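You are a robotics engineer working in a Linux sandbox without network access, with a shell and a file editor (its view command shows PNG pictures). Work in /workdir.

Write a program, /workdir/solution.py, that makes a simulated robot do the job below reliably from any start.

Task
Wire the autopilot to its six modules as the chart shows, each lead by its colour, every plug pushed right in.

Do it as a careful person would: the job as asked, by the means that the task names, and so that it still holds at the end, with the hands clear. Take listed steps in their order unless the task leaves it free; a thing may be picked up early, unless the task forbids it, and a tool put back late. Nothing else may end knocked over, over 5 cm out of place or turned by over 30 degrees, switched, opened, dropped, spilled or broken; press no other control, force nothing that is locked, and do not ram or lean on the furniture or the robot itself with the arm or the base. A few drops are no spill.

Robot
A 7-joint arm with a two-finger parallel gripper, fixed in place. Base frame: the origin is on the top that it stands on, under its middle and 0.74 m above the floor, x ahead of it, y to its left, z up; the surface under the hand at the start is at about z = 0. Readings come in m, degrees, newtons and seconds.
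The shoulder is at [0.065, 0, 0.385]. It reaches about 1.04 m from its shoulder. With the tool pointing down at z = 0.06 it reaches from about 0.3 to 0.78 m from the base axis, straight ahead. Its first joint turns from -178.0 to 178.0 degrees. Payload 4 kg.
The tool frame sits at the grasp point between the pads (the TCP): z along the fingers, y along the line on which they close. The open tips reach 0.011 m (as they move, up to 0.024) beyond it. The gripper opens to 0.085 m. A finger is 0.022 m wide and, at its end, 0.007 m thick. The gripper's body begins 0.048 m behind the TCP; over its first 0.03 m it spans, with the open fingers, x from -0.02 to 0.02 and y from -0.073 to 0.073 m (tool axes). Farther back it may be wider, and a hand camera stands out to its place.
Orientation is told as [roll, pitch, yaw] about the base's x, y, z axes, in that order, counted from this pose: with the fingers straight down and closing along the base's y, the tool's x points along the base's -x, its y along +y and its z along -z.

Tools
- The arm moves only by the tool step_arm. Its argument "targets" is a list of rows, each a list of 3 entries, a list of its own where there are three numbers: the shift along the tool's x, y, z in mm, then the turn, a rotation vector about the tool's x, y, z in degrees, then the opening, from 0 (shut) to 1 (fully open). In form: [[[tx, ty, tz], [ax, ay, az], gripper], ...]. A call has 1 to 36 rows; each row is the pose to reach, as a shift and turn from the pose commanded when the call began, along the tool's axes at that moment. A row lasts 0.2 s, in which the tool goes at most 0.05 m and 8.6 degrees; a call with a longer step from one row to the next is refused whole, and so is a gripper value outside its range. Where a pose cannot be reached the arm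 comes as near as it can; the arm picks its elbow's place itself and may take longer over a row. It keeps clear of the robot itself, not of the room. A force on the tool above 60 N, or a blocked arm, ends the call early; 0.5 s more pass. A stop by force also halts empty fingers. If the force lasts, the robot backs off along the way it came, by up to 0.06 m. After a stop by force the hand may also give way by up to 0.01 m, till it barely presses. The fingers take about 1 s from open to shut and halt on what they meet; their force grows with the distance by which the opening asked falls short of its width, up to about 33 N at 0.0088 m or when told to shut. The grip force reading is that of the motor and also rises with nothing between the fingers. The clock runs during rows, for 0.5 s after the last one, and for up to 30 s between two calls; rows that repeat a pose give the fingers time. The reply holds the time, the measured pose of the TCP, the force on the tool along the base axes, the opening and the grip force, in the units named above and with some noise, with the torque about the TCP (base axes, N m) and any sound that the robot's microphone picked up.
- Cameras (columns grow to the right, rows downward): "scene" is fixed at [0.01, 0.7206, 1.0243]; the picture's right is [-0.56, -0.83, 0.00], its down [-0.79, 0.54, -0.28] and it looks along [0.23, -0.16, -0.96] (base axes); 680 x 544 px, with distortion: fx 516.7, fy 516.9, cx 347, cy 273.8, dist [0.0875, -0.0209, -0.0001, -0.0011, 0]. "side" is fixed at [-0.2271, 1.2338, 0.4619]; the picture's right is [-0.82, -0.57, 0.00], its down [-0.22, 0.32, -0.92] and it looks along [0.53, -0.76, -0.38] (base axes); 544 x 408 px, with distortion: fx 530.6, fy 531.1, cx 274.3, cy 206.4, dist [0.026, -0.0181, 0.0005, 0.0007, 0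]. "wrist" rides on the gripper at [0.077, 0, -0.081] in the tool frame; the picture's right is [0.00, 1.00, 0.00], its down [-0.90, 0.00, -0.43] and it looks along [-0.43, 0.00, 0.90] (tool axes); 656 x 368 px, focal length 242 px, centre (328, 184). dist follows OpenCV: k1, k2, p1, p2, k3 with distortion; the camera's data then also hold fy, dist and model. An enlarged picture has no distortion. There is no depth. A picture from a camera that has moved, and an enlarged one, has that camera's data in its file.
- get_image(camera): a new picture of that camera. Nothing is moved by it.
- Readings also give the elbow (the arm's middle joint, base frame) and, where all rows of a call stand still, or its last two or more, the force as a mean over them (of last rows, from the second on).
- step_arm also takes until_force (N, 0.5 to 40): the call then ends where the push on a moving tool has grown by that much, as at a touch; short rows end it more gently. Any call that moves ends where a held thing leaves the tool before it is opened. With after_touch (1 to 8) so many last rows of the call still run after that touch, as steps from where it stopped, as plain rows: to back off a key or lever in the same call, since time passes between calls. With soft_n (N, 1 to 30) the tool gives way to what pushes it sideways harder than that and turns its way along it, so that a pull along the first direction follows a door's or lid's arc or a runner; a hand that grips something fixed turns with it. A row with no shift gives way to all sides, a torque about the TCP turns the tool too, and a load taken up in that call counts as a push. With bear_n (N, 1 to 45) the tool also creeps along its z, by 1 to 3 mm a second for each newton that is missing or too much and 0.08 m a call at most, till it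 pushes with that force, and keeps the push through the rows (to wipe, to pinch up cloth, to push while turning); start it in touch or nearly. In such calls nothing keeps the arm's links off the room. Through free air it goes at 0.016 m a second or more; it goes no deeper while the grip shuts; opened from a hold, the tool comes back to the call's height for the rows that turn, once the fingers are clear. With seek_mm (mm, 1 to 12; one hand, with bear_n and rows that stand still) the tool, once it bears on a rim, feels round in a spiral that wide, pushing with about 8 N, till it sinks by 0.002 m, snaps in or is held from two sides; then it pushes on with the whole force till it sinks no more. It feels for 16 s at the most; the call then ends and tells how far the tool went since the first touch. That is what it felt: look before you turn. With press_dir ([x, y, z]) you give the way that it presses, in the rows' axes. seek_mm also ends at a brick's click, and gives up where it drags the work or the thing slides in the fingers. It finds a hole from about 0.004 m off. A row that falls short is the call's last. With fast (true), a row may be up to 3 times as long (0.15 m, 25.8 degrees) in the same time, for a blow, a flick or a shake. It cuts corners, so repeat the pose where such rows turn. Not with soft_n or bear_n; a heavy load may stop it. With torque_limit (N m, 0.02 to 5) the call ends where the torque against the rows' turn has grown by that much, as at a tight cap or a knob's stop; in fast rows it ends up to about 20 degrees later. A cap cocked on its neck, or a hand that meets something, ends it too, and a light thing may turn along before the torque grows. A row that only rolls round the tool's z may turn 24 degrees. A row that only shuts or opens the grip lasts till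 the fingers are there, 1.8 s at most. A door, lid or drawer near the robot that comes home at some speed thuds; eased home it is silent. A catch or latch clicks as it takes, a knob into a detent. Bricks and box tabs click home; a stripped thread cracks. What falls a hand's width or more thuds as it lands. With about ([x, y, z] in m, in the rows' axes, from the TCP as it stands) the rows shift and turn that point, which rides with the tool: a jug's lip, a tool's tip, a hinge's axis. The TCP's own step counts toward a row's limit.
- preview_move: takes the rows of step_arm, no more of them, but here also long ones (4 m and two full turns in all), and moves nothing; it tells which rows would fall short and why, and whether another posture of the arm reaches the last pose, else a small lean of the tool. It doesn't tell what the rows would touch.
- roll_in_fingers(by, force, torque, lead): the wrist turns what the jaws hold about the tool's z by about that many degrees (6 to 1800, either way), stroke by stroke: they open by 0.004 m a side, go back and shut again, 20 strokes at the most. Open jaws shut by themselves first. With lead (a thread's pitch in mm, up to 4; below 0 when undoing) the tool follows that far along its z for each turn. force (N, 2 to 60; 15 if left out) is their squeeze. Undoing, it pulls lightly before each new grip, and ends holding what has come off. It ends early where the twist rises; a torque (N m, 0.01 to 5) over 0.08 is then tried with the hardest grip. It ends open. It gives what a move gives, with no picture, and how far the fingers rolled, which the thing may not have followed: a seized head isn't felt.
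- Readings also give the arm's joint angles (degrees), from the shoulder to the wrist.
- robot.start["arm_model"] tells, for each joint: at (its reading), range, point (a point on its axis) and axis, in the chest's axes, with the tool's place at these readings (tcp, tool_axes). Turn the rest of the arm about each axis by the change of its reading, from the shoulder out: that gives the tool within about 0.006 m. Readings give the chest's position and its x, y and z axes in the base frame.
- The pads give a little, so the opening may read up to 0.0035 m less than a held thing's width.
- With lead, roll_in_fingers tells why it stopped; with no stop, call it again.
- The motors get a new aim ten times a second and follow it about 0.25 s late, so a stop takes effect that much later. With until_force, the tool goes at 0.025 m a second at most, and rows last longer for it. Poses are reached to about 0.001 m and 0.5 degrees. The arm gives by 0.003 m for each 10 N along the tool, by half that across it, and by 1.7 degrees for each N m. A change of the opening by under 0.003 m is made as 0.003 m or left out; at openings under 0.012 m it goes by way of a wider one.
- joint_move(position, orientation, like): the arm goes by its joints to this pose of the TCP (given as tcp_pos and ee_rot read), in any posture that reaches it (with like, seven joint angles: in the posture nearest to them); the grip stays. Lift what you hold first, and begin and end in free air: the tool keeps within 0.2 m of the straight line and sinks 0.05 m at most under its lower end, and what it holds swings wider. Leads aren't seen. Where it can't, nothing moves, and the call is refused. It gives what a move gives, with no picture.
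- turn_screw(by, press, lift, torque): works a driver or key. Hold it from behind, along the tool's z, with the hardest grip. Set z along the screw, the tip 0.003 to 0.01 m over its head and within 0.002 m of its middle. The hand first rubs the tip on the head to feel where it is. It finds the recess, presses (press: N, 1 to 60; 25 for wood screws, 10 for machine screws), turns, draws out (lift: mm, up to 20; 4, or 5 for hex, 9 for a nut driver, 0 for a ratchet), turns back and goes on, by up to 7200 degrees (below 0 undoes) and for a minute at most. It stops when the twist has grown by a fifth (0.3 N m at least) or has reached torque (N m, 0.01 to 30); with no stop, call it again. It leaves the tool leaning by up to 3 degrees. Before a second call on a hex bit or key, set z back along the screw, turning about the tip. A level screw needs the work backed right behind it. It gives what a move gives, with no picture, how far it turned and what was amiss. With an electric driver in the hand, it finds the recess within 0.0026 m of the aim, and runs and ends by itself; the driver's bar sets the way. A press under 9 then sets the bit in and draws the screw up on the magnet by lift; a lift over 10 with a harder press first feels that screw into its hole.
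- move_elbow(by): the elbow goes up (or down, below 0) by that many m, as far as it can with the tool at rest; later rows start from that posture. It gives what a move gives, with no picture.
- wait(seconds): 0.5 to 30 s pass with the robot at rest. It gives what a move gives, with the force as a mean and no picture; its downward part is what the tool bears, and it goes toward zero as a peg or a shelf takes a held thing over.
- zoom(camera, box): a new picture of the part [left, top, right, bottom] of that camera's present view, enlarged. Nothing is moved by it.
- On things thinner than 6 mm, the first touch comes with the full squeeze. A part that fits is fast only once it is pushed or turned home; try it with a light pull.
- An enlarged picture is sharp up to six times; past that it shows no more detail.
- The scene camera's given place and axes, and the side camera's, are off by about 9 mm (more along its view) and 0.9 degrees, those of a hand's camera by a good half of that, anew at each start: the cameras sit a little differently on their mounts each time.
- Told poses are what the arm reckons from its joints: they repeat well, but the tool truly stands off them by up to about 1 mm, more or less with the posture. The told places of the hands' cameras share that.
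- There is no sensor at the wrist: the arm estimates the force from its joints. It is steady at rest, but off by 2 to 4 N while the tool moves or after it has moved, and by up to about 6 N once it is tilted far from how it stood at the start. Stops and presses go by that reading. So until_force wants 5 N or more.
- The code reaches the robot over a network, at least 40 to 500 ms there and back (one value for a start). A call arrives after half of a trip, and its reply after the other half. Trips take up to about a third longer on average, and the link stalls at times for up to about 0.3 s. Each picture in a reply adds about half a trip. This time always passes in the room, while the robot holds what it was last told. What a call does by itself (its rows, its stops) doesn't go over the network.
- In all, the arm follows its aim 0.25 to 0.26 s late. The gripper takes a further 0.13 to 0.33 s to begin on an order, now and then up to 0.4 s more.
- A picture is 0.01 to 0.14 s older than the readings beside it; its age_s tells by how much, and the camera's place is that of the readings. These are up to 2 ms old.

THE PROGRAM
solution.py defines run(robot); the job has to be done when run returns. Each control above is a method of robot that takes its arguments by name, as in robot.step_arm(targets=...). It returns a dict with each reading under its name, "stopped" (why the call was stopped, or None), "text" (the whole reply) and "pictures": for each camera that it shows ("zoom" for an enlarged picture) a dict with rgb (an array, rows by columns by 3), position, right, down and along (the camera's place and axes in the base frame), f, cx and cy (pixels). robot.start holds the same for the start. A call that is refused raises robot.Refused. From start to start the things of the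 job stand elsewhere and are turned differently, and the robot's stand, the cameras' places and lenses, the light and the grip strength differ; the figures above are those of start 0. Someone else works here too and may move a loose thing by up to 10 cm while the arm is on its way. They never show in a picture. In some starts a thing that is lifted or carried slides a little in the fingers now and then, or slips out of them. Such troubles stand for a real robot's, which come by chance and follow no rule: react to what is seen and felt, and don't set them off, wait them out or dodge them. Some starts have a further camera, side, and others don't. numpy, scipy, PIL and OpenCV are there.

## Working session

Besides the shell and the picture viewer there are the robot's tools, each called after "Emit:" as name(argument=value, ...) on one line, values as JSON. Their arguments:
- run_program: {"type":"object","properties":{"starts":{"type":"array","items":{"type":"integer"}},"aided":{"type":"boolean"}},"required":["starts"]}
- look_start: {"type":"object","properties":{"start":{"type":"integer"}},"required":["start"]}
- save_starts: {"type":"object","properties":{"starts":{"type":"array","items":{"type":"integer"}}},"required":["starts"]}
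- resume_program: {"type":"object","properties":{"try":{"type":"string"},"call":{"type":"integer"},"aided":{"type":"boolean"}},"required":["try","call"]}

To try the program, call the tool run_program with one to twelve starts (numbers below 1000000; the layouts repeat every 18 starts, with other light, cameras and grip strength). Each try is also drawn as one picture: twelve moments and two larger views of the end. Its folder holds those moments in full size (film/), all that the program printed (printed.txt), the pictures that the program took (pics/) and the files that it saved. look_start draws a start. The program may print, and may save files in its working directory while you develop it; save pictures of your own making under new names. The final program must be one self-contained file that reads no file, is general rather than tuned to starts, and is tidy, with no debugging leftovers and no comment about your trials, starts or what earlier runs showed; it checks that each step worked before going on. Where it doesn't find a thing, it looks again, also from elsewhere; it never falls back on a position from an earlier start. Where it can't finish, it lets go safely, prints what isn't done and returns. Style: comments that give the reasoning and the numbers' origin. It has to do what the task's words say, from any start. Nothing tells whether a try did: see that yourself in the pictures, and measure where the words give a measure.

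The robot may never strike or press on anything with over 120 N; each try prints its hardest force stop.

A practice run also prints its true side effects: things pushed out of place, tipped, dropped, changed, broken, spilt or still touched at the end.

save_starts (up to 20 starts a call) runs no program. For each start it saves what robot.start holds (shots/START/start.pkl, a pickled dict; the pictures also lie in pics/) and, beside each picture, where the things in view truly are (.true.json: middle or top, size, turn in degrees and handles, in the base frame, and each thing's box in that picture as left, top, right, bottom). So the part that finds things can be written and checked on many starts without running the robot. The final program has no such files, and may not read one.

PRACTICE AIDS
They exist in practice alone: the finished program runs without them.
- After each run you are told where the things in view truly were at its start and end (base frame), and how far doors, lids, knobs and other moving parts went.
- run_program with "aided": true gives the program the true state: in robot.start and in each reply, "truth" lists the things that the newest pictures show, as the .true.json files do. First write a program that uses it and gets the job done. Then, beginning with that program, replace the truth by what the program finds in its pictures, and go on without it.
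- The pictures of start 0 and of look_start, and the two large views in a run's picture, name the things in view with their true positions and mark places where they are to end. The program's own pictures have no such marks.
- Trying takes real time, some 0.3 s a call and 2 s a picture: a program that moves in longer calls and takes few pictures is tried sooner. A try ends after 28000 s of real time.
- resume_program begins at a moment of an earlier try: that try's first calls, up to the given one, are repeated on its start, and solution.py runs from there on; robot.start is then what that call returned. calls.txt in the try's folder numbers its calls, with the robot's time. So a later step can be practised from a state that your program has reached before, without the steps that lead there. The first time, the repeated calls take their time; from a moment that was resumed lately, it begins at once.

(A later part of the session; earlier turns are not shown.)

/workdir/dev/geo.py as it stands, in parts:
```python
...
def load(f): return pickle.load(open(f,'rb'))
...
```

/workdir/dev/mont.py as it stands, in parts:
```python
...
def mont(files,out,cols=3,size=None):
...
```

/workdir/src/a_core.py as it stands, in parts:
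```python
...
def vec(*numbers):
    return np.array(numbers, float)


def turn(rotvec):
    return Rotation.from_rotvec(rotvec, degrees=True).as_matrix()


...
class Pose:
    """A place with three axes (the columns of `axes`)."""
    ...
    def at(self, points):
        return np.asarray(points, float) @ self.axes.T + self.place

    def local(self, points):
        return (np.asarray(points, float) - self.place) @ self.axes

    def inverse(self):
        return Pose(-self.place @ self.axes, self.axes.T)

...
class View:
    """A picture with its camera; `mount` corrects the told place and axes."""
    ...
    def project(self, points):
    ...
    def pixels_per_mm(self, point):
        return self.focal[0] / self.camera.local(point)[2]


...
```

View /workdir/tmp/a.png

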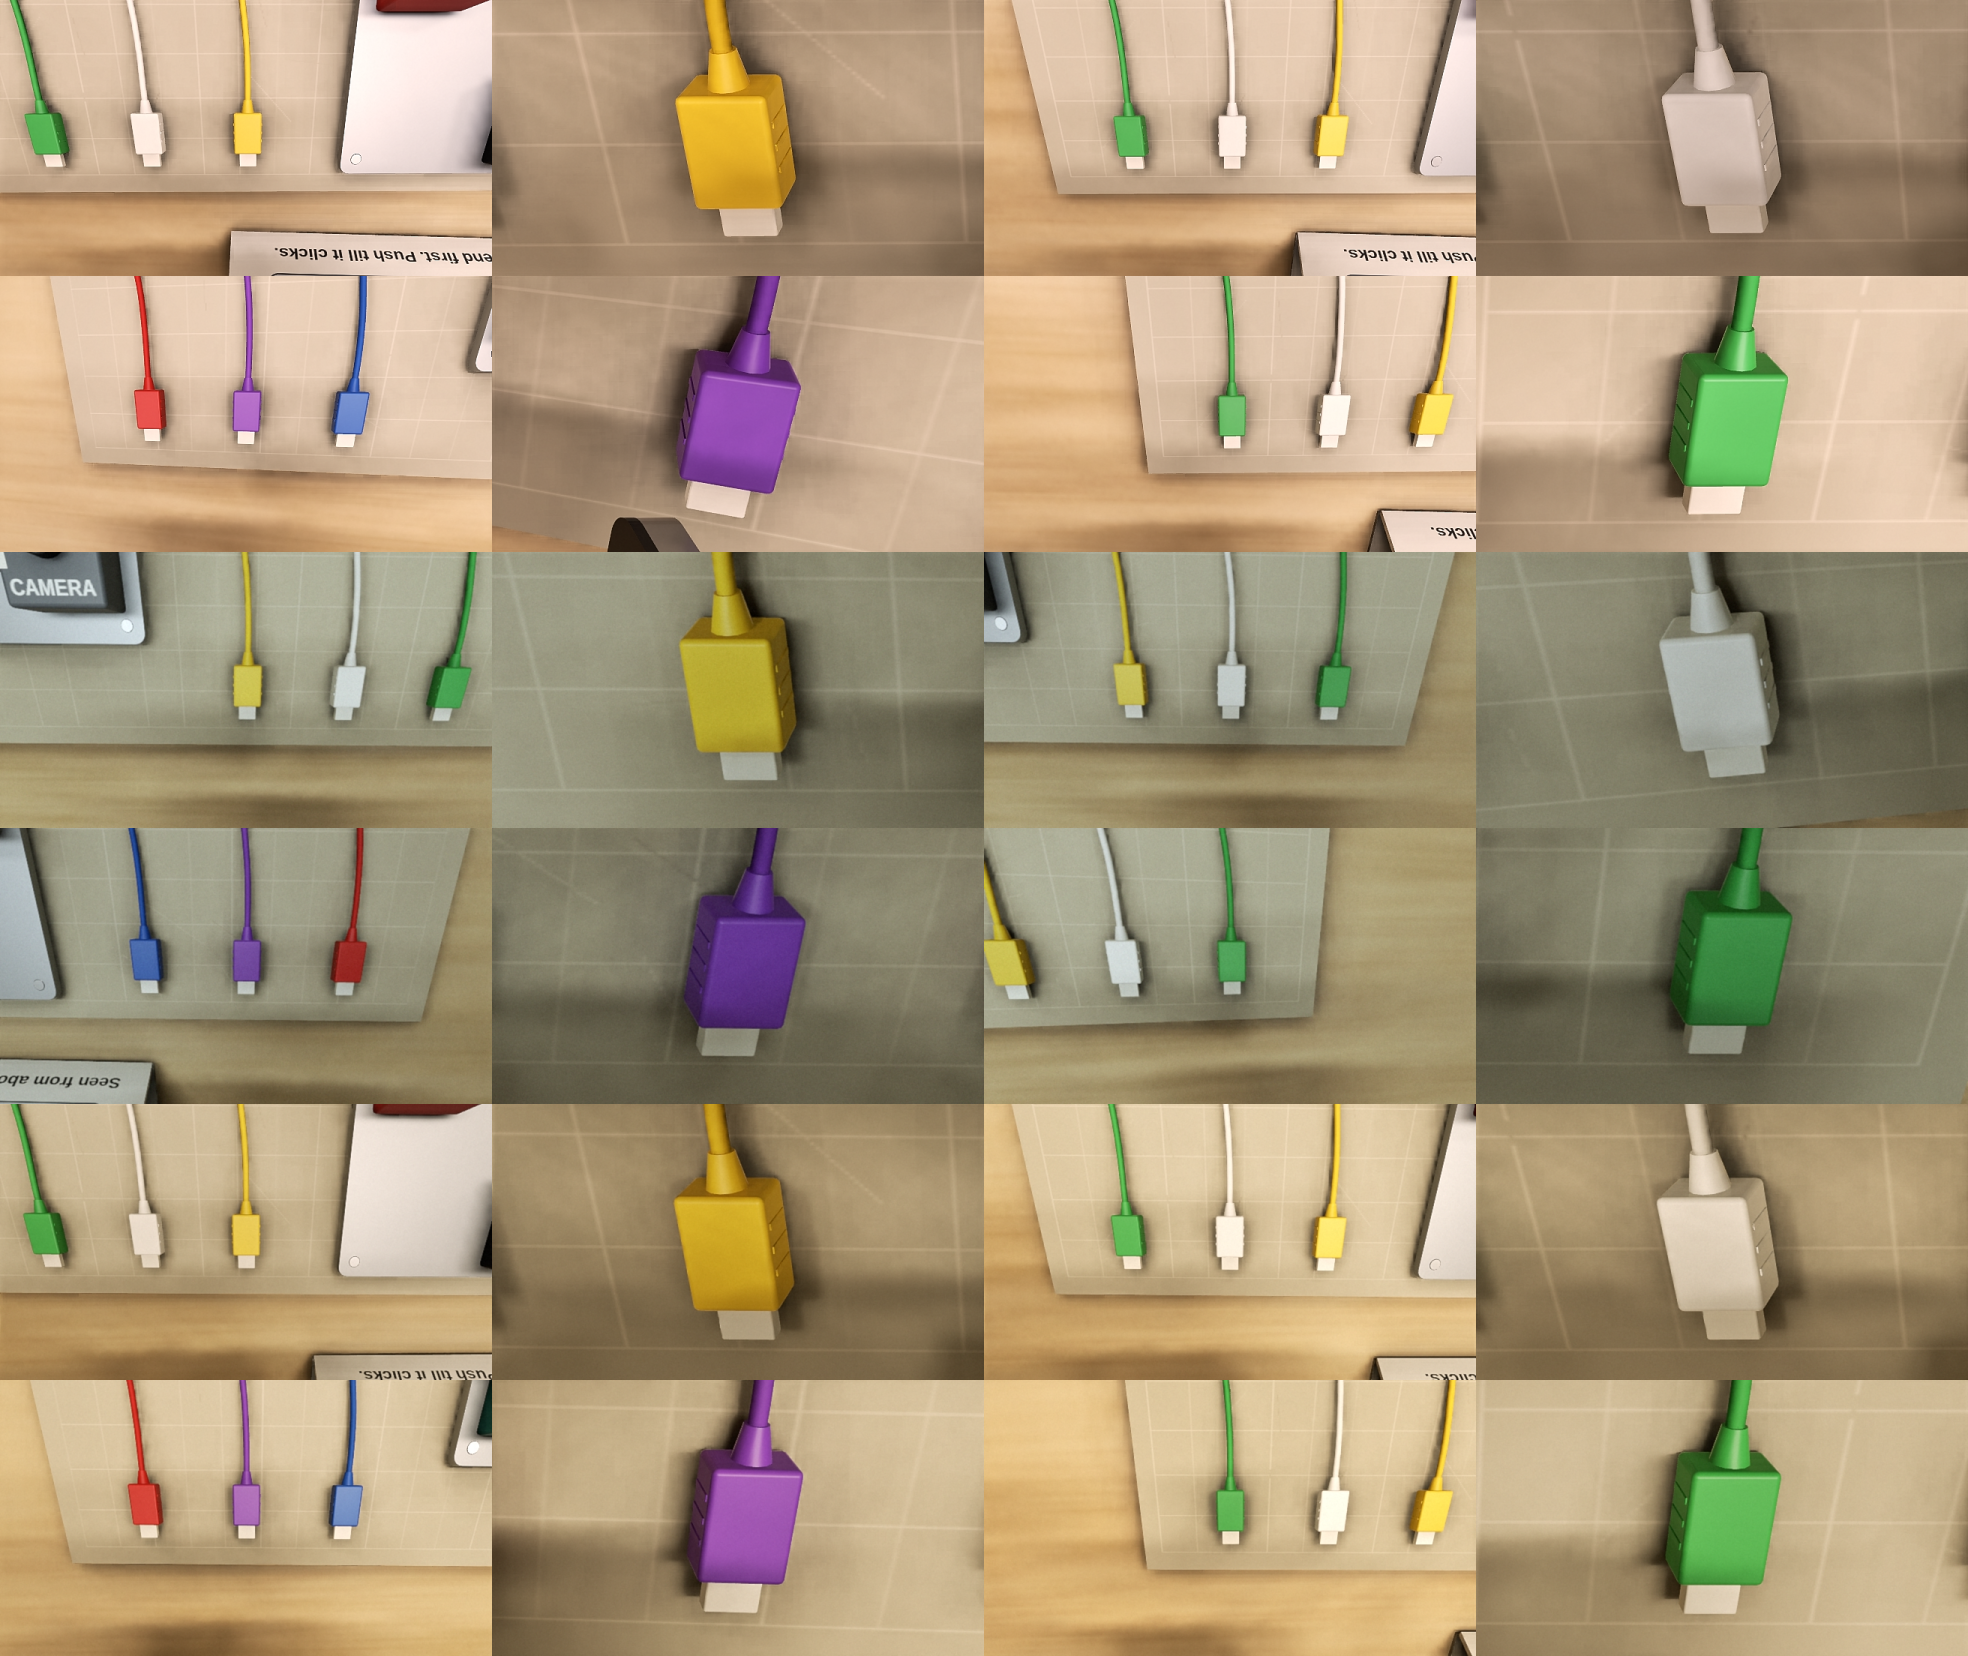

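```bash
cd /workdir; cat > src/c_plug.py <<'EOF'


# ------------------------------------------------------------------ plugs

# A plug's frame: the middle of its body, x out of the nose, z through the flat side.
BODY = vec(10.0, 7.0, 5.0)      # half sizes; the edges are rounded by 0.8 mm
NOSE = vec(3.5, 4.5, 2.0)
NOSE_TIP = BODY[0] + 2 * NOSE[0]
BOOT_END = -16.0                # the cone from which the cable leaves


def plug_outline(body=BODY, nose=NOSE, round_=0.8, boot=(3.2, 2.0, BOOT_END)):
    """Points on a plug's edges: place, direction, the two faces there, rounding, part."""
    rows, unit = [], np.eye(3)
    for part, middle, half, rounding in ((0, vec(0, 0, 0), body, round_),
                                         (1, vec(body[0] + nose[0], 0, 0), nose, 0.2)):
        for along, (i, j) in enumerate(((1, 2), (0, 2), (0, 1))):
            count = max(2, int(half[along] * 0.8))
            for a in (unit[i], -unit[i]):
                for b in (unit[j], -unit[j]):
                    if part == 1 and a[0] < 0:
                        continue
                    for s in np.linspace(-1, 1, count) * (half[along] - 1.2):
                        place = middle + (a + b) * (half - rounding) + s * unit[along]
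                        rows.append([*place, *unit[along], *a, *b, rounding, part])
    slope = (boot[0] - boot[1]) / (-body[0] - boot[2])
    for x in np.linspace(boot[2] + 0.7, -body[0] - 0.7, 4):
        for side in (1, -1):
            rows.append([x, 0, 0, side, 0, 0, 0, 0, 0, 0, 0, 0, boot[1] + slope * (x - boot[2]), 2])
    rows = np.array(rows)
    return rows[:, 0:3], rows[:, 3:6], rows[:, 6:9], rows[:, 9:12], rows[:, 12], rows[:, 13]


OUTLINE = plug_outline()


def silhouette(eye_point):
    """The plug's outline as seen from a point of its frame: places and directions."""
    place, along, face_a, face_b, rounding, part = OUTLINE
    sight = eye_point - place
    normal = np.cross(along, sight)
    normal /= np.linalg.norm(normal, axis=1, keepdims=True)
    normal[(normal * (face_a + face_b)).sum(1) < 0] *= -1
    rim = ((normal * face_a).sum(1) > -0.02) & ((normal * face_b).sum(1) > -0.02)
    place = place + rounding[:, None] * normal
    # The body hides what lies behind it, and gives no contrast to what lies before it.
    ends = (np.array([-BODY, BODY])[:, None] - place) / (sight + 1e-9)
    enter, leave = ends.min(0).max(1), ends.max(0).min(1)
    covered = (enter < leave) & np.where(part == 1, leave > 0, part == 2)
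    keep = rim & ~covered
    return place[keep], along[keep]


def edge_field(rgb, blur, pixels_per_mm):
    """Edges as vectors of doubled angle, of length near 1 however strong the edge is.

    Logarithms make an edge in the hand's shadow count like one in the light.
    """
    sigma = max(0.7, blur * pixels_per_mm)
    image = cv2.GaussianBlur(np.log(rgb + 15), (0, 0), sigma)
    gx, gy = (cv2.Sobel(image, cv2.CV_32F, *order, ksize=1) * sigma for order in ((1, 0), (0, 1)))
    xx, yy, xy = (gx * gx).sum(2), (gy * gy).sum(2), (gx * gy).sum(2)
    nearby = cv2.dilate(xx + yy, np.ones((int(4 * sigma) | 1,) * 2))
    # The 0.1 is about a step of 7 % in brightness: fainter edges count for less.
    return np.dstack([xx - yy, 2 * xy]) / (nearby + 0.1 ** 2)[..., None]


def edge_support(view, field, places, axes, outline):
    """For many poses at once, the mean edge strength along the plug's outline."""
    points = places[:, None] + np.einsum("nij,mj->nmi", axes, outline[0])
    uv = view.project(points)
    d = view.project(points + np.einsum("nij,mj->nmi", axes, outline[1])) - uv
    edges = cv2.remap(field, np.clip(uv, -1e4, 1e4).astype(np.float32), None, cv2.INTER_LINEAR)
    dx, dy = d[..., 0], d[..., 1]
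    across = edges[..., 0] * (dy * dy - dx * dx) - edges[..., 1] * 2 * dx * dy
    return (across / (dx * dx + dy * dy + 1e-9)).mean(1)


def fit_plug(views, guess, spread, blurs=(0.8, 0.4, 0.2)):
    """The plug pose near a guess whose outline lies best on the pictures' edges.

    `spread` tells how far off the guess may be, in mm along and degrees about its own
    axes. Random poses are drawn and narrowed round the best, on ever sharper edges.
    Returns the pose and its edge support, which is near 0.7 for a plug in clear view.
    """
    random = np.random.default_rng(0)
    spread = np.array(spread, float)
    mean, cover = np.zeros(6), np.eye(6)
    for blur in blurs:
        fields = [edge_field(v.rgb, blur, v.pixels_per_mm(guess.place)) for v in views]
        cover = cover + np.diag(np.minimum(vec(1, 1, 1, 4, 4, 4) * blur / spread, 1) ** 2) / 4
        for _ in range(6):
            pose = guess * Pose(mean[:3] * spread[:3], turn(mean[3:] * spread[3:]))
            draws = random.multivariate_normal(mean, cover, 500)
            draws[0] = mean
            places = guess.at(draws[:, :3] * spread[:3])
            axes = guess.axes @ turn(draws[:, 3:] * spread[3:])
            support = np.mean([edge_support(v, f, places, axes, silhouette(pose.local(v.camera.place)))
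                               for v, f in zip(views, fields)], 0)
            # A slight pull to the guess decides whatever the pictures leave open.
            best = draws[np.argsort(0.01 * (draws ** 2).sum(1) - support)[:50]]
            mean, cover = best.mean(0), 0.8 * np.cov(best.T) + 0.2 * cover
    return guess * Pose(mean[:3] * spread[:3], turn(mean[3:] * spread[3:])), float(support[0])
EOF
cat > dev/off.py <<'EOF'
import pickle,json,time,sys,glob
sys.path.insert(0,'/workdir/dev'); from mont import mont
exec(''.join(open(f).read() for f in sorted(glob.glob('/workdir/src/[a-z]_*.py'))))
np.set_printoptions(precision=2,suppress=True,linewidth=200)
def mkview(d):
    v=View.__new__(View); v.rgb=d['rgb'].astype('f'); v.told=Pose(*d['told']); v.camera=Pose(*d['cam']); v.focal=d['focal']; v.centre=d['centre']; v.dist=None; return v
def L(f): return pickle.load(open(f,'rb'))
def draw(v,pose,gamma=1,col=(255,0,255),im=None):
    if im is None: im=np.ascontiguousarray((255*(v.rgb[:,:,::-1]/255)**gamma).astype('u1'))
    for p in v.project(pose.at(silhouette(pose.local(v.camera.place))[0])): cv2.circle(im,tuple(int(round(x*16)) for x in p),20,col,-1,cv2.LINE_AA,4)
    return im
def pr(p): return np.r_[p.place,Rotation.from_matrix(p.axes).as_rotvec(degrees=True)]
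EOF
cat > tmp/t3.py <<'EOF'
exec(open('dev/off.py').read())
ims=[]; rs=np.random.default_rng(1)
for st in (0,8,6):
    for k in range(6):
        D=[L(f'runs/006_start{st}/p{3*k+j:02d}.pkl') for j in range(3)]
        V=[mkview(d['view']) for d in D]; c=Pose(*D[0]['c'])
        out=[]
        for t in range(2):
            g=c*Pose(rs.normal(size=3)*[1.5,1.5,2],turn([0,0,rs.normal()*5]))
            t0=time.time(); p,s=fit_plug(V[1:],g,[2.5,2.5,3,8,8,8],(1.2,0.6,0.3,0.15))
            print(st,k,pr(c.inverse()*p),round(s,2),round(time.time()-t0,2))
        if k in(2,3): ims+=[draw(v,p)[:,160:500] for v in V[1:]]
mont(ims,'tmp/a.png',6)
EOF
python3 tmp/t3.py
```

```text
0 0 [ 0.77  0.26 -0.97 -0.23  0.25 -0.  ] 0.5 0.8
0 0 [ 0.77  0.26 -0.98 -0.25  0.28  0.01] 0.49 0.78
0 1 [ 0.62  0.28 -0.22  0.56  0.1   0.05] 0.63 0.76
0 1 [ 0.62  0.28 -0.23  0.59  0.11  0.04] 0.63 0.77
0 2 [ 0.2   0.27  0.86 -0.16  0.3  -0.15] 0.51 0.76
0 2 [ 0.23  0.27  0.86 -0.59  0.36 -0.11] 0.52 0.78
0 3 [ 0.37 -0.12  0.57  0.35  0.3  -0.01] 0.55 0.76
0 3 [ 0.37 -0.12  0.57  0.34  0.31 -0.01] 0.56 0.76
0 4 [ 1.36 -0.54  0.59 -0.59  0.47  0.2 ] 0.63 0.74
0 4 [ 1.36 -0.54  0.58 -0.58  0.47  0.19] 0.63 0.54
0 5 [ 0.49 -0.04  0.51 -2.66  0.16 -0.56] 0.48 0.51
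0 5 [ 0.51 -0.04  0.51 -2.62  0.11 -0.56] 0.48 0.52
8 0 [-0.34  0.29 -0.15 -0.02  0.3  -0.1 ] 0.57 0.52
8 0 [-0.34  0.29 -0.15 -0.04  0.26 -0.11] 0.57 0.6
8 1 [-0.86 -0.32  0.36 -0.01  0.81 -0.02] 0.63 0.76
8 1 [-0.87 -0.32  0.37  0.05  0.8  -0.02] 0.63 0.77
8 2 [-0.84 -0.29  0.48  0.66  0.64  0.22] 0.64 0.71
8 2 [-0.84 -0.29  0.48  0.65  0.65  0.22] 0.64 0.47
8 3 [-0.57  0.17 -0.12  0.2   0.79 -0.03] 0.65 0.48
8 3 [-0.57  0.17 -0.12  0.19  0.78 -0.03] 0.65 0.48
8 4 [-1.02  0.43  0.3  -0.34  0.03  0.03] 0.47 0.48
8 4 [-1.02  0.43  0.3  -0.37 -0.02  0.04] 0.47 0.47
8 5 [-1.25 -0.43  0.26 -0.48  0.66  0.17] 0.52 0.53
8 5 [-1.25 -0.43  0.26 -0.47  0.66  0.16] 0.52 0.55
6 0 [ 0.24 -0.05 -0.26 -1.18  0.2   0.17] 0.53 0.52
6 0 [ 0.24 -0.05 -0.26 -1.17  0.2   0.18] 0.54 0.47
6 1 [ 0.12  0.15 -0.2   0.08  0.11 -0.07] 0.68 0.48
6 1 [ 0.12  0.15 -0.21  0.11  0.11 -0.06] 0.68 0.49
6 2 [ 0.04  0.17 -0.17  0.23  0.45 -0.09] 0.65 0.53
6 2 [ 0.04  0.17 -0.17  0.24  0.45 -0.08] 0.65 0.55
6 3 [-0.26 -0.14  0.42 -0.21  0.47  0.04] 0.6 0.55
6 3 [-0.26 -0.14  0.42 -0.24  0.47  0.04] 0.6 0.53
6 4 [ 0.03  0.09 -0.57 -0.23  0.67  0.1 ] 0.62 0.61
6 4 [ 0.03  0.09 -0.57 -0.21  0.67  0.1 ] 0.62 0.6
6 5 [-0.37  0.16  0.3   0.22  0.27  0.08] 0.53 0.53
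6 5 [-0.37  0.16  0.3   0.28  0.28  0.08] 0.54 0.57
```

View /workdir/tmp/a.png

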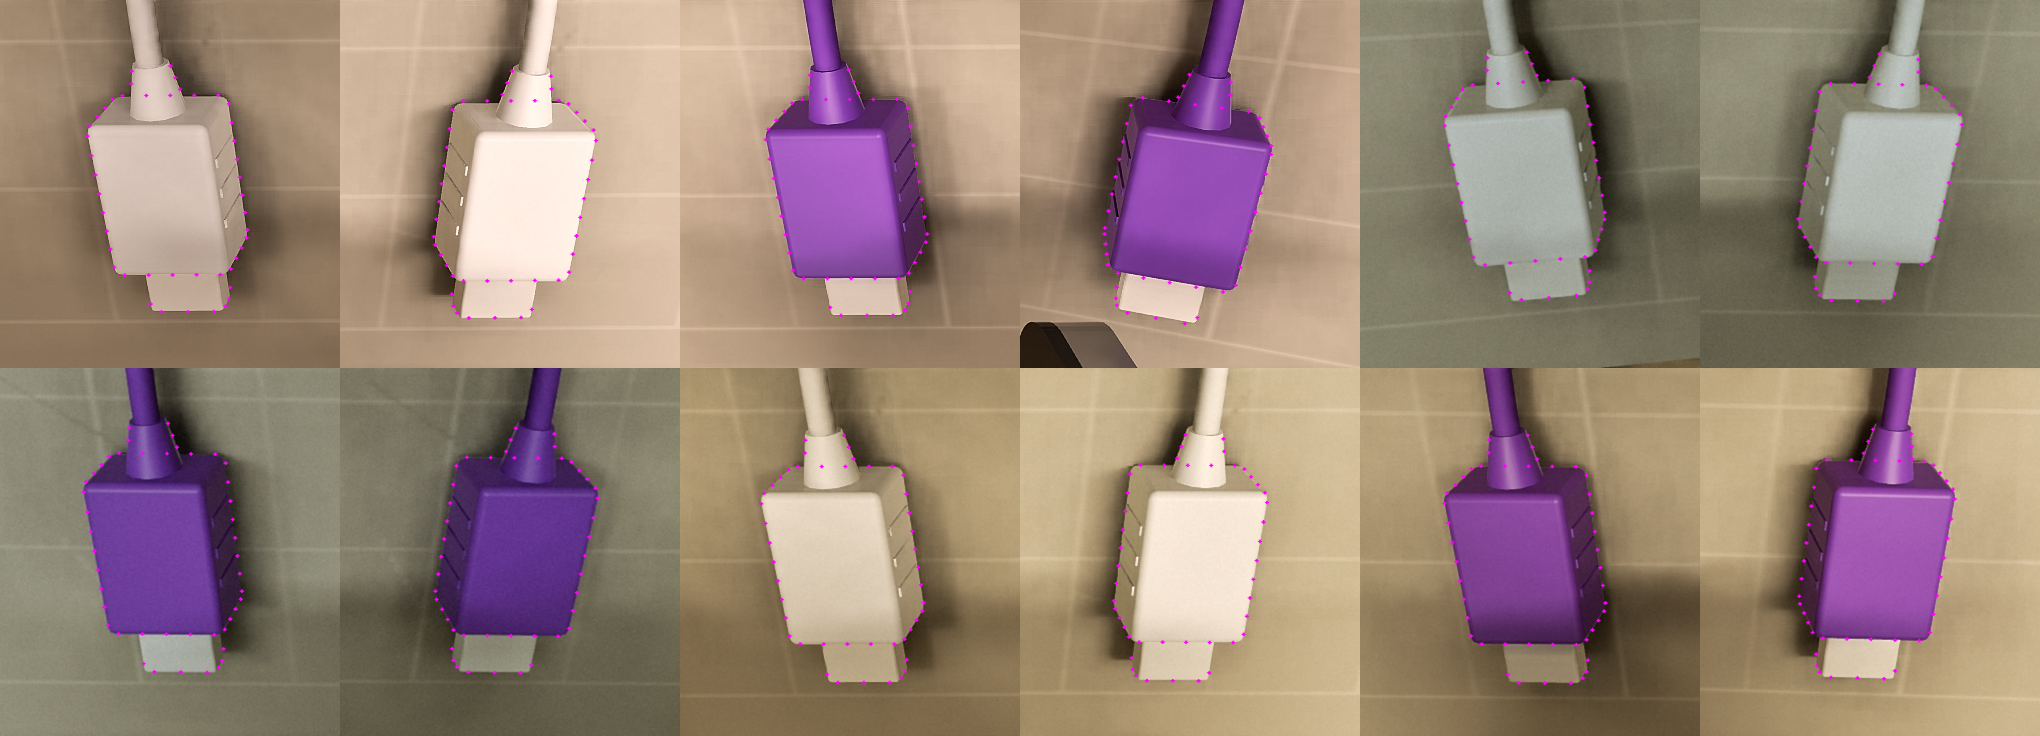

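```bash
cd /workdir && ls -la . src dev runs && cat src/a_core.py
```

```text
.:
total 56
drwxr-xr-x  9 agent agent  4096 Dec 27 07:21 .
drwxr-xr-x 22 root  root   4096 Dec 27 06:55 ..
drwxr-xr-x  2 agent agent  4096 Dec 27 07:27 dev
drwxr-xr-x  2 agent agent  4096 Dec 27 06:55 pics
drwxr-xr-x 10 agent agent  4096 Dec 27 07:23 runs
drwxr-xr-x 20 agent agent  4096 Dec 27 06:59 shots
-rw-r--r--  1 agent agent 19972 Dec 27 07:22 solution.py
drwxr-xr-x  2 agent agent  4096 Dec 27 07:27 src
drwxr-xr-x  3 agent agent  4096 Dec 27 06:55 start0
drwxr-xr-x  2 agent agent  4096 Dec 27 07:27 tmp

dev:
total 48
drwxr-xr-x 2 agent agent 4096 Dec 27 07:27 .
drwxr-xr-x 9 agent agent 4096 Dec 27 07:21 ..
-rw-r--r-- 1 agent agent 1813 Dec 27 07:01 base.py
-rw-r--r-- 1 agent agent  327 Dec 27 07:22 dbg.py
-rw-r--r-- 1 agent agent 1021 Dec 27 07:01 e1.py
-rw-r--r-- 1 agent agent 1585 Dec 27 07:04 e2.py
-rw-r--r-- 1 agent agent 1395 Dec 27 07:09 e3.py
-rw-r--r-- 1 agent agent  715 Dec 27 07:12 e4.py
-rw-r--r-- 1 agent agent 2582 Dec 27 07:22 e5.py
-rw-r--r-- 1 agent agent  578 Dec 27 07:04 geo.py
-rw-r--r-- 1 agent agent  695 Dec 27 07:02 mont.py
-rw-r--r-- 1 agent agent  854 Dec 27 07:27 off.py

runs:
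total 40
drwxr-xr-x 10 agent agent 4096 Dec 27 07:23 .
drwxr-xr-x  9 agent agent 4096 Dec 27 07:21 ..
drwxr-xr-x  4 agent agent 4096 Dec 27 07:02 002_start4
drwxr-xr-x  4 agent agent 4096 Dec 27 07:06 003_start4
drwxr-xr-x  4 agent agent 4096 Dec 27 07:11 004_start4
drwxr-xr-x  4 agent agent 4096 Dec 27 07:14 005_start4
drwxr-xr-x  4 agent agent 4096 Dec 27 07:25 006_start0
drwxr-xr-x  4 agent agent 4096 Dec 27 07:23 006_start11
drwxr-xr-x  4 agent agent 4096 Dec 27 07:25 006_start6
drwxr-xr-x  4 agent agent 4096 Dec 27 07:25 006_start8

src:
total 36
drwxr-xr-x 2 agent agent  4096 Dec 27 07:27 .
drwxr-xr-x 9 agent agent  4096 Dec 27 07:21 ..
-rw-r--r-- 1 agent agent 10814 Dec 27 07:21 a_core.py
-rw-r--r-- 1 agent agent  6249 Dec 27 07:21 b_rig.py
-rw-r--r-- 1 agent agent  5369 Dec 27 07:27 c_plug.py
import numpy as np
import cv2
from scipy.optimize import least_squares
from scipy.spatial.transform import Rotation

UP = np.array([0.0, 0.0, 1.0])


class Trouble(Exception):
    """A step did not work; the caller looks again or gives up."""


def vec(*numbers):
    return np.array(numbers, float)


def turn(rotvec):
    return Rotation.from_rotvec(rotvec, degrees=True).as_matrix()


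def attitude(heading, lean=(0.0, 0.0)):
    """Axes that point to a heading and are then tipped about a level axis."""
    return turn([lean[0], lean[1], 0.0]) @ turn([0.0, 0.0, heading])


def heading_and_lean(axes):
    hinge = np.cross(UP, axes[:, 2])
    sine = np.linalg.norm(hinge)
    lean = hinge / max(sine, 1e-9) * np.degrees(np.arctan2(sine, axes[2, 2]))
    return bearing((turn(-lean) @ axes)[:, 0]), lean[:2]


def bearing(v):
    return float(np.degrees(np.arctan2(v[1], v[0])))


def wrap(angle):
    return (angle + 180.0) % 360.0 - 180.0


def ramp(x, zero, one):
    return np.clip((x - zero) / (one - zero), 0.0, 1.0)


class Pose:
    """A place with three axes (the columns of `axes`)."""

    def __init__(self, place, axes):
        self.place, self.axes = np.array(place, float), np.array(axes, float)

    def at(self, points):
        return np.asarray(points, float) @ self.axes.T + self.place

    def local(self, points):
        return (np.asarray(points, float) - self.place) @ self.axes

    def inverse(self):
        return Pose(-self.place @ self.axes, self.axes.T)

    def __mul__(self, other):
        return Pose(self.at(other.place), self.axes @ other.axes)

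    def shifted(self, x=0.0, y=0.0, z=0.0):
        return Pose(self.at([x, y, z]), self.axes)

    def raised(self, by):
        return Pose(self.place + by * UP, self.axes)

    @property
    def heading(self):
        return heading_and_lean(self.axes)[0]

    @property
    def tilt(self):
        return float(np.degrees(np.arccos(np.clip(self.axes[2, 2], -1, 1))))


# ------------------------------------------------------------------ the arm

# The "hand" frame is the tool frame turned so that x points away from the wrist
# camera and z up along the fingers: with a plug in the grip, x is its nose.
TOOL_IN_HAND = np.diag([-1.0, 1.0, -1.0])
FULL_OPENING = 85.0
TIP = 24.0            # nearly shut finger tips reach this far past the TCP
ROW_DEGREES = 8.0     # just under the 8.6 degrees that a row may turn
MAX_ROWS = 36


class Arm:
    def __init__(self, robot):
        self.robot = robot
        self.reading = robot.start
        self.opening = min(FULL_OPENING, self.width)
        model = robot.start["arm_model"]
        joints = 1000 * np.array(model["point"])
        self.shoulder = 1000 * np.array(robot.start["chest position"]) + joints[1]
        self.hand_length = np.linalg.norm(1000 * np.array(model["tcp"]) - joints[5])
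        # 8 mm short of the stretched arm leaves the elbow bent by about 17 degrees.
        self.span = (np.linalg.norm(joints[3] - joints[1])
                     + np.linalg.norm(joints[5] - joints[3]) - 8.0)

    @property
    def pose(self):
        rpy = Rotation.from_euler("xyz", self.reading["ee_rot"], degrees=True)
        return Pose(1000 * np.array(self.reading["tcp_pos"]), rpy.as_matrix())

    @property
    def width(self):
        return 1000 * self.reading["grip_width"]

    @property
    def force(self):
        return np.array(self.reading.get("mean force", self.reading["contact_force"]))

    def step(self, shifts, turns=None, **options):
        """One call; shifts and turns are in the hand's axes, from the pose last commanded."""
        turns = np.zeros((len(shifts), 3)) if turns is None else turns
        grip = self.opening / FULL_OPENING
        rows = [[(TOOL_IN_HAND @ s).tolist(), (TOOL_IN_HAND @ t).tolist(), grip]
                for s, t in zip(shifts, turns)]
        self.reading = self.robot.step_arm(targets=rows, **options)
        return self.reading

    def grip(self, opening):
        self.opening = opening
        self.step(np.zeros((1, 3)))
        return self.width

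    def reaches(self, pose):
        wrist = pose.at([0, 0, self.hand_length]) - self.shoulder
        return np.linalg.norm(wrist) <= self.span

    def within_reach(self, place, heading, ahead=(0.0, 0.0, 0.0)):
        """The most upright hand pose whose point `ahead` is at `place`."""
        out = place - self.shoulder
        hinge = vec(out[1], -out[0]) / np.hypot(out[0], out[1])
        for lean in np.arange(0.0, 50.0, 0.5):
            pose = Pose(place, attitude(heading, lean * hinge)).shifted(*-np.array(ahead))
            if self.reaches(pose):
                break
        return pose

    def _winding(self, place, heading, near):
        """The heading against the bearing from the shoulder, as the last joint feels it."""
        return near + wrap(heading - bearing(place - self.shoulder) - near)

    def _rows(self, goals, pace):
        start = self.pose
        place, (heading, lean) = start.place, heading_and_lean(start.axes)
        # The last joint reads about 180 + winding, so windings from -360 to 0 are in
        # its range; the elbow's swing adds some 25 degrees at either end.
        winding = self._winding(place, heading, self.reading["joint angles"][6] - 180.0)
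        rows = []
        for goal in goals:
            to_heading, to_lean = heading_and_lean(goal.axes)
            to_winding = self._winding(goal.place, to_heading, winding)
            if not -380.0 < to_winding < 20.0:
                to_winding = self._winding(goal.place, to_heading, -180.0)
            swing = to_winding - winding + wrap(
                bearing(goal.place - self.shoulder) - bearing(place - self.shoulder))
            count = int(max(np.linalg.norm(goal.place - place) / pace,
                            np.hypot(swing, np.linalg.norm(to_lean - lean)) / ROW_DEGREES)) + 1
            for t in np.arange(1, count + 1) / count:
                rows.append(Pose(place + t * (goal.place - place),
                                 attitude(heading + t * swing, lean + t * (to_lean - lean))))
            place, heading, lean, winding = goal.place, to_heading, to_lean, to_winding
        return rows

    def move(self, *goals, pace=40.0, opening=None, **options):
        """Go through the poses, `pace` mm a row. False if a force or a block ended it."""
        if opening is not None:
            self.opening = opening
        rows, origin = self._rows(goals, pace), self.pose
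        while rows:
            # A row's turn is a rotation vector, which is unambiguous below half a turn.
            part = [origin.inverse() * row for row in rows[:MAX_ROWS]]
            turns = Rotation.from_matrix([row.axes for row in part]).as_rotvec(degrees=True)
            count = int(np.cumprod(np.linalg.norm(turns, axis=1) < 170).sum())
            if self.step([row.place for row in part[:count]], turns[:count], **options)["stopped"]:
                return False
            origin, rows = rows[count - 1], rows[count:]
        return True

    def go(self, *goals, **options):
        """A move through free air, which has to arrive."""
        if not self.move(*goals, **options):
            raise Trouble("the arm was stopped: %s" % self.reading["stopped"])
        if np.linalg.norm(self.pose.place - goals[-1].place) > 8.0:
            raise Trouble("the arm fell short of its goal")

    def settle(self, goal, within=0.25):
        """Trim away the millimetre or so by which a move misses."""
        for _ in range(3):
            if np.linalg.norm(self.pose.place - goal.place) < within:
                break
            self.move(goal)


# ------------------------------------------------------------------ pictures

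CAMERA = vec(-77.0, 0.0, 81.0)   # the wrist camera in the hand frame


class View:
    """A picture with its camera; `mount` corrects the told place and axes."""

    def __init__(self, picture, mount=None):
        self.rgb = np.asarray(picture["rgb"], np.float32)
        self.told = Pose(1000 * np.array(picture["position"]),
                         np.c_[picture["right"], picture["down"], picture["along"]])
        self.focal = vec(picture["f"], picture.get("fy", picture["f"]))
        self.centre = vec(picture["cx"], picture["cy"])
        self.dist = picture.get("dist")
        self.mount(np.zeros(6) if mount is None else mount)

    def mount(self, error):
        self.camera = self.told * Pose(error[:3], turn(error[3:]))
        return self

    def project(self, points):
        q = self.camera.local(points)
        xy = q[..., :2] / np.maximum(q[..., 2:], 1e-3)
        if self.dist is not None:
            # Only the radial terms matter here, and they only hold inside the picture.
            r2 = np.minimum((xy ** 2).sum(-1, keepdims=True), 1.5)
            xy = xy * (1 + self.dist[0] * r2 + self.dist[1] * r2 ** 2)
        return xy * self.focal + self.centre

    def shows(self, points, margin=0.0):
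        uv, size = self.project(points), self.rgb.shape[1::-1]
        return ((uv >= margin) & (uv <= np.array(size) - 1 - margin)).all(-1)

    def sample(self, points, image=None):
        """The picture at a two-dimensional array of points in the room."""
        uv = np.clip(self.project(points), -1e4, 1e4).astype(np.float32)
        return cv2.remap(self.rgb if image is None else image, uv, None, cv2.INTER_LINEAR)

    def pixels_per_mm(self, point):
        return self.focal[0] / self.camera.local(point)[2]


def grid(pose, xs, ys):
    """Points of a pose's x-y plane, with x along the columns and y along the rows."""
    x, y = np.meshgrid(xs, ys)
    return pose.at(np.dstack([x, y, np.zeros_like(x)]))


class Eye:
    """The wrist camera, with the error of its mount once that has been measured."""

    def __init__(self, robot, arm):
        self.robot, self.arm = robot, arm
        self.error = np.zeros(6)
        first = View(robot.start["pictures"]["wrist"])
        self.whole = first
        self.in_hand = arm.pose.inverse() * first.told

    def look(self, camera="wrist"):
        picture = self.robot.get_image(camera=camera)["pictures"][camera]
        return View(picture, self.error if camera == "wrist" else None)

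    def zoom(self, point, across):
        """An enlargement about a point, some `across` mm wide there."""
        self.whole.told = self.arm.pose * self.in_hand
        self.whole.mount(self.error)
        size = np.array(self.whole.rgb.shape[1::-1], float)
        share = np.clip(across * self.whole.pixels_per_mm(point) / size[0], 1 / 6, 1.0)
        corner = np.clip(self.whole.project(point) - share * size / 2, 0, size - share * size)
        box = [int(round(v)) for v in (*corner, *(corner + share * size))]
        return View(self.robot.zoom(camera="wrist", box=box)["pictures"]["zoom"], self.error)
```

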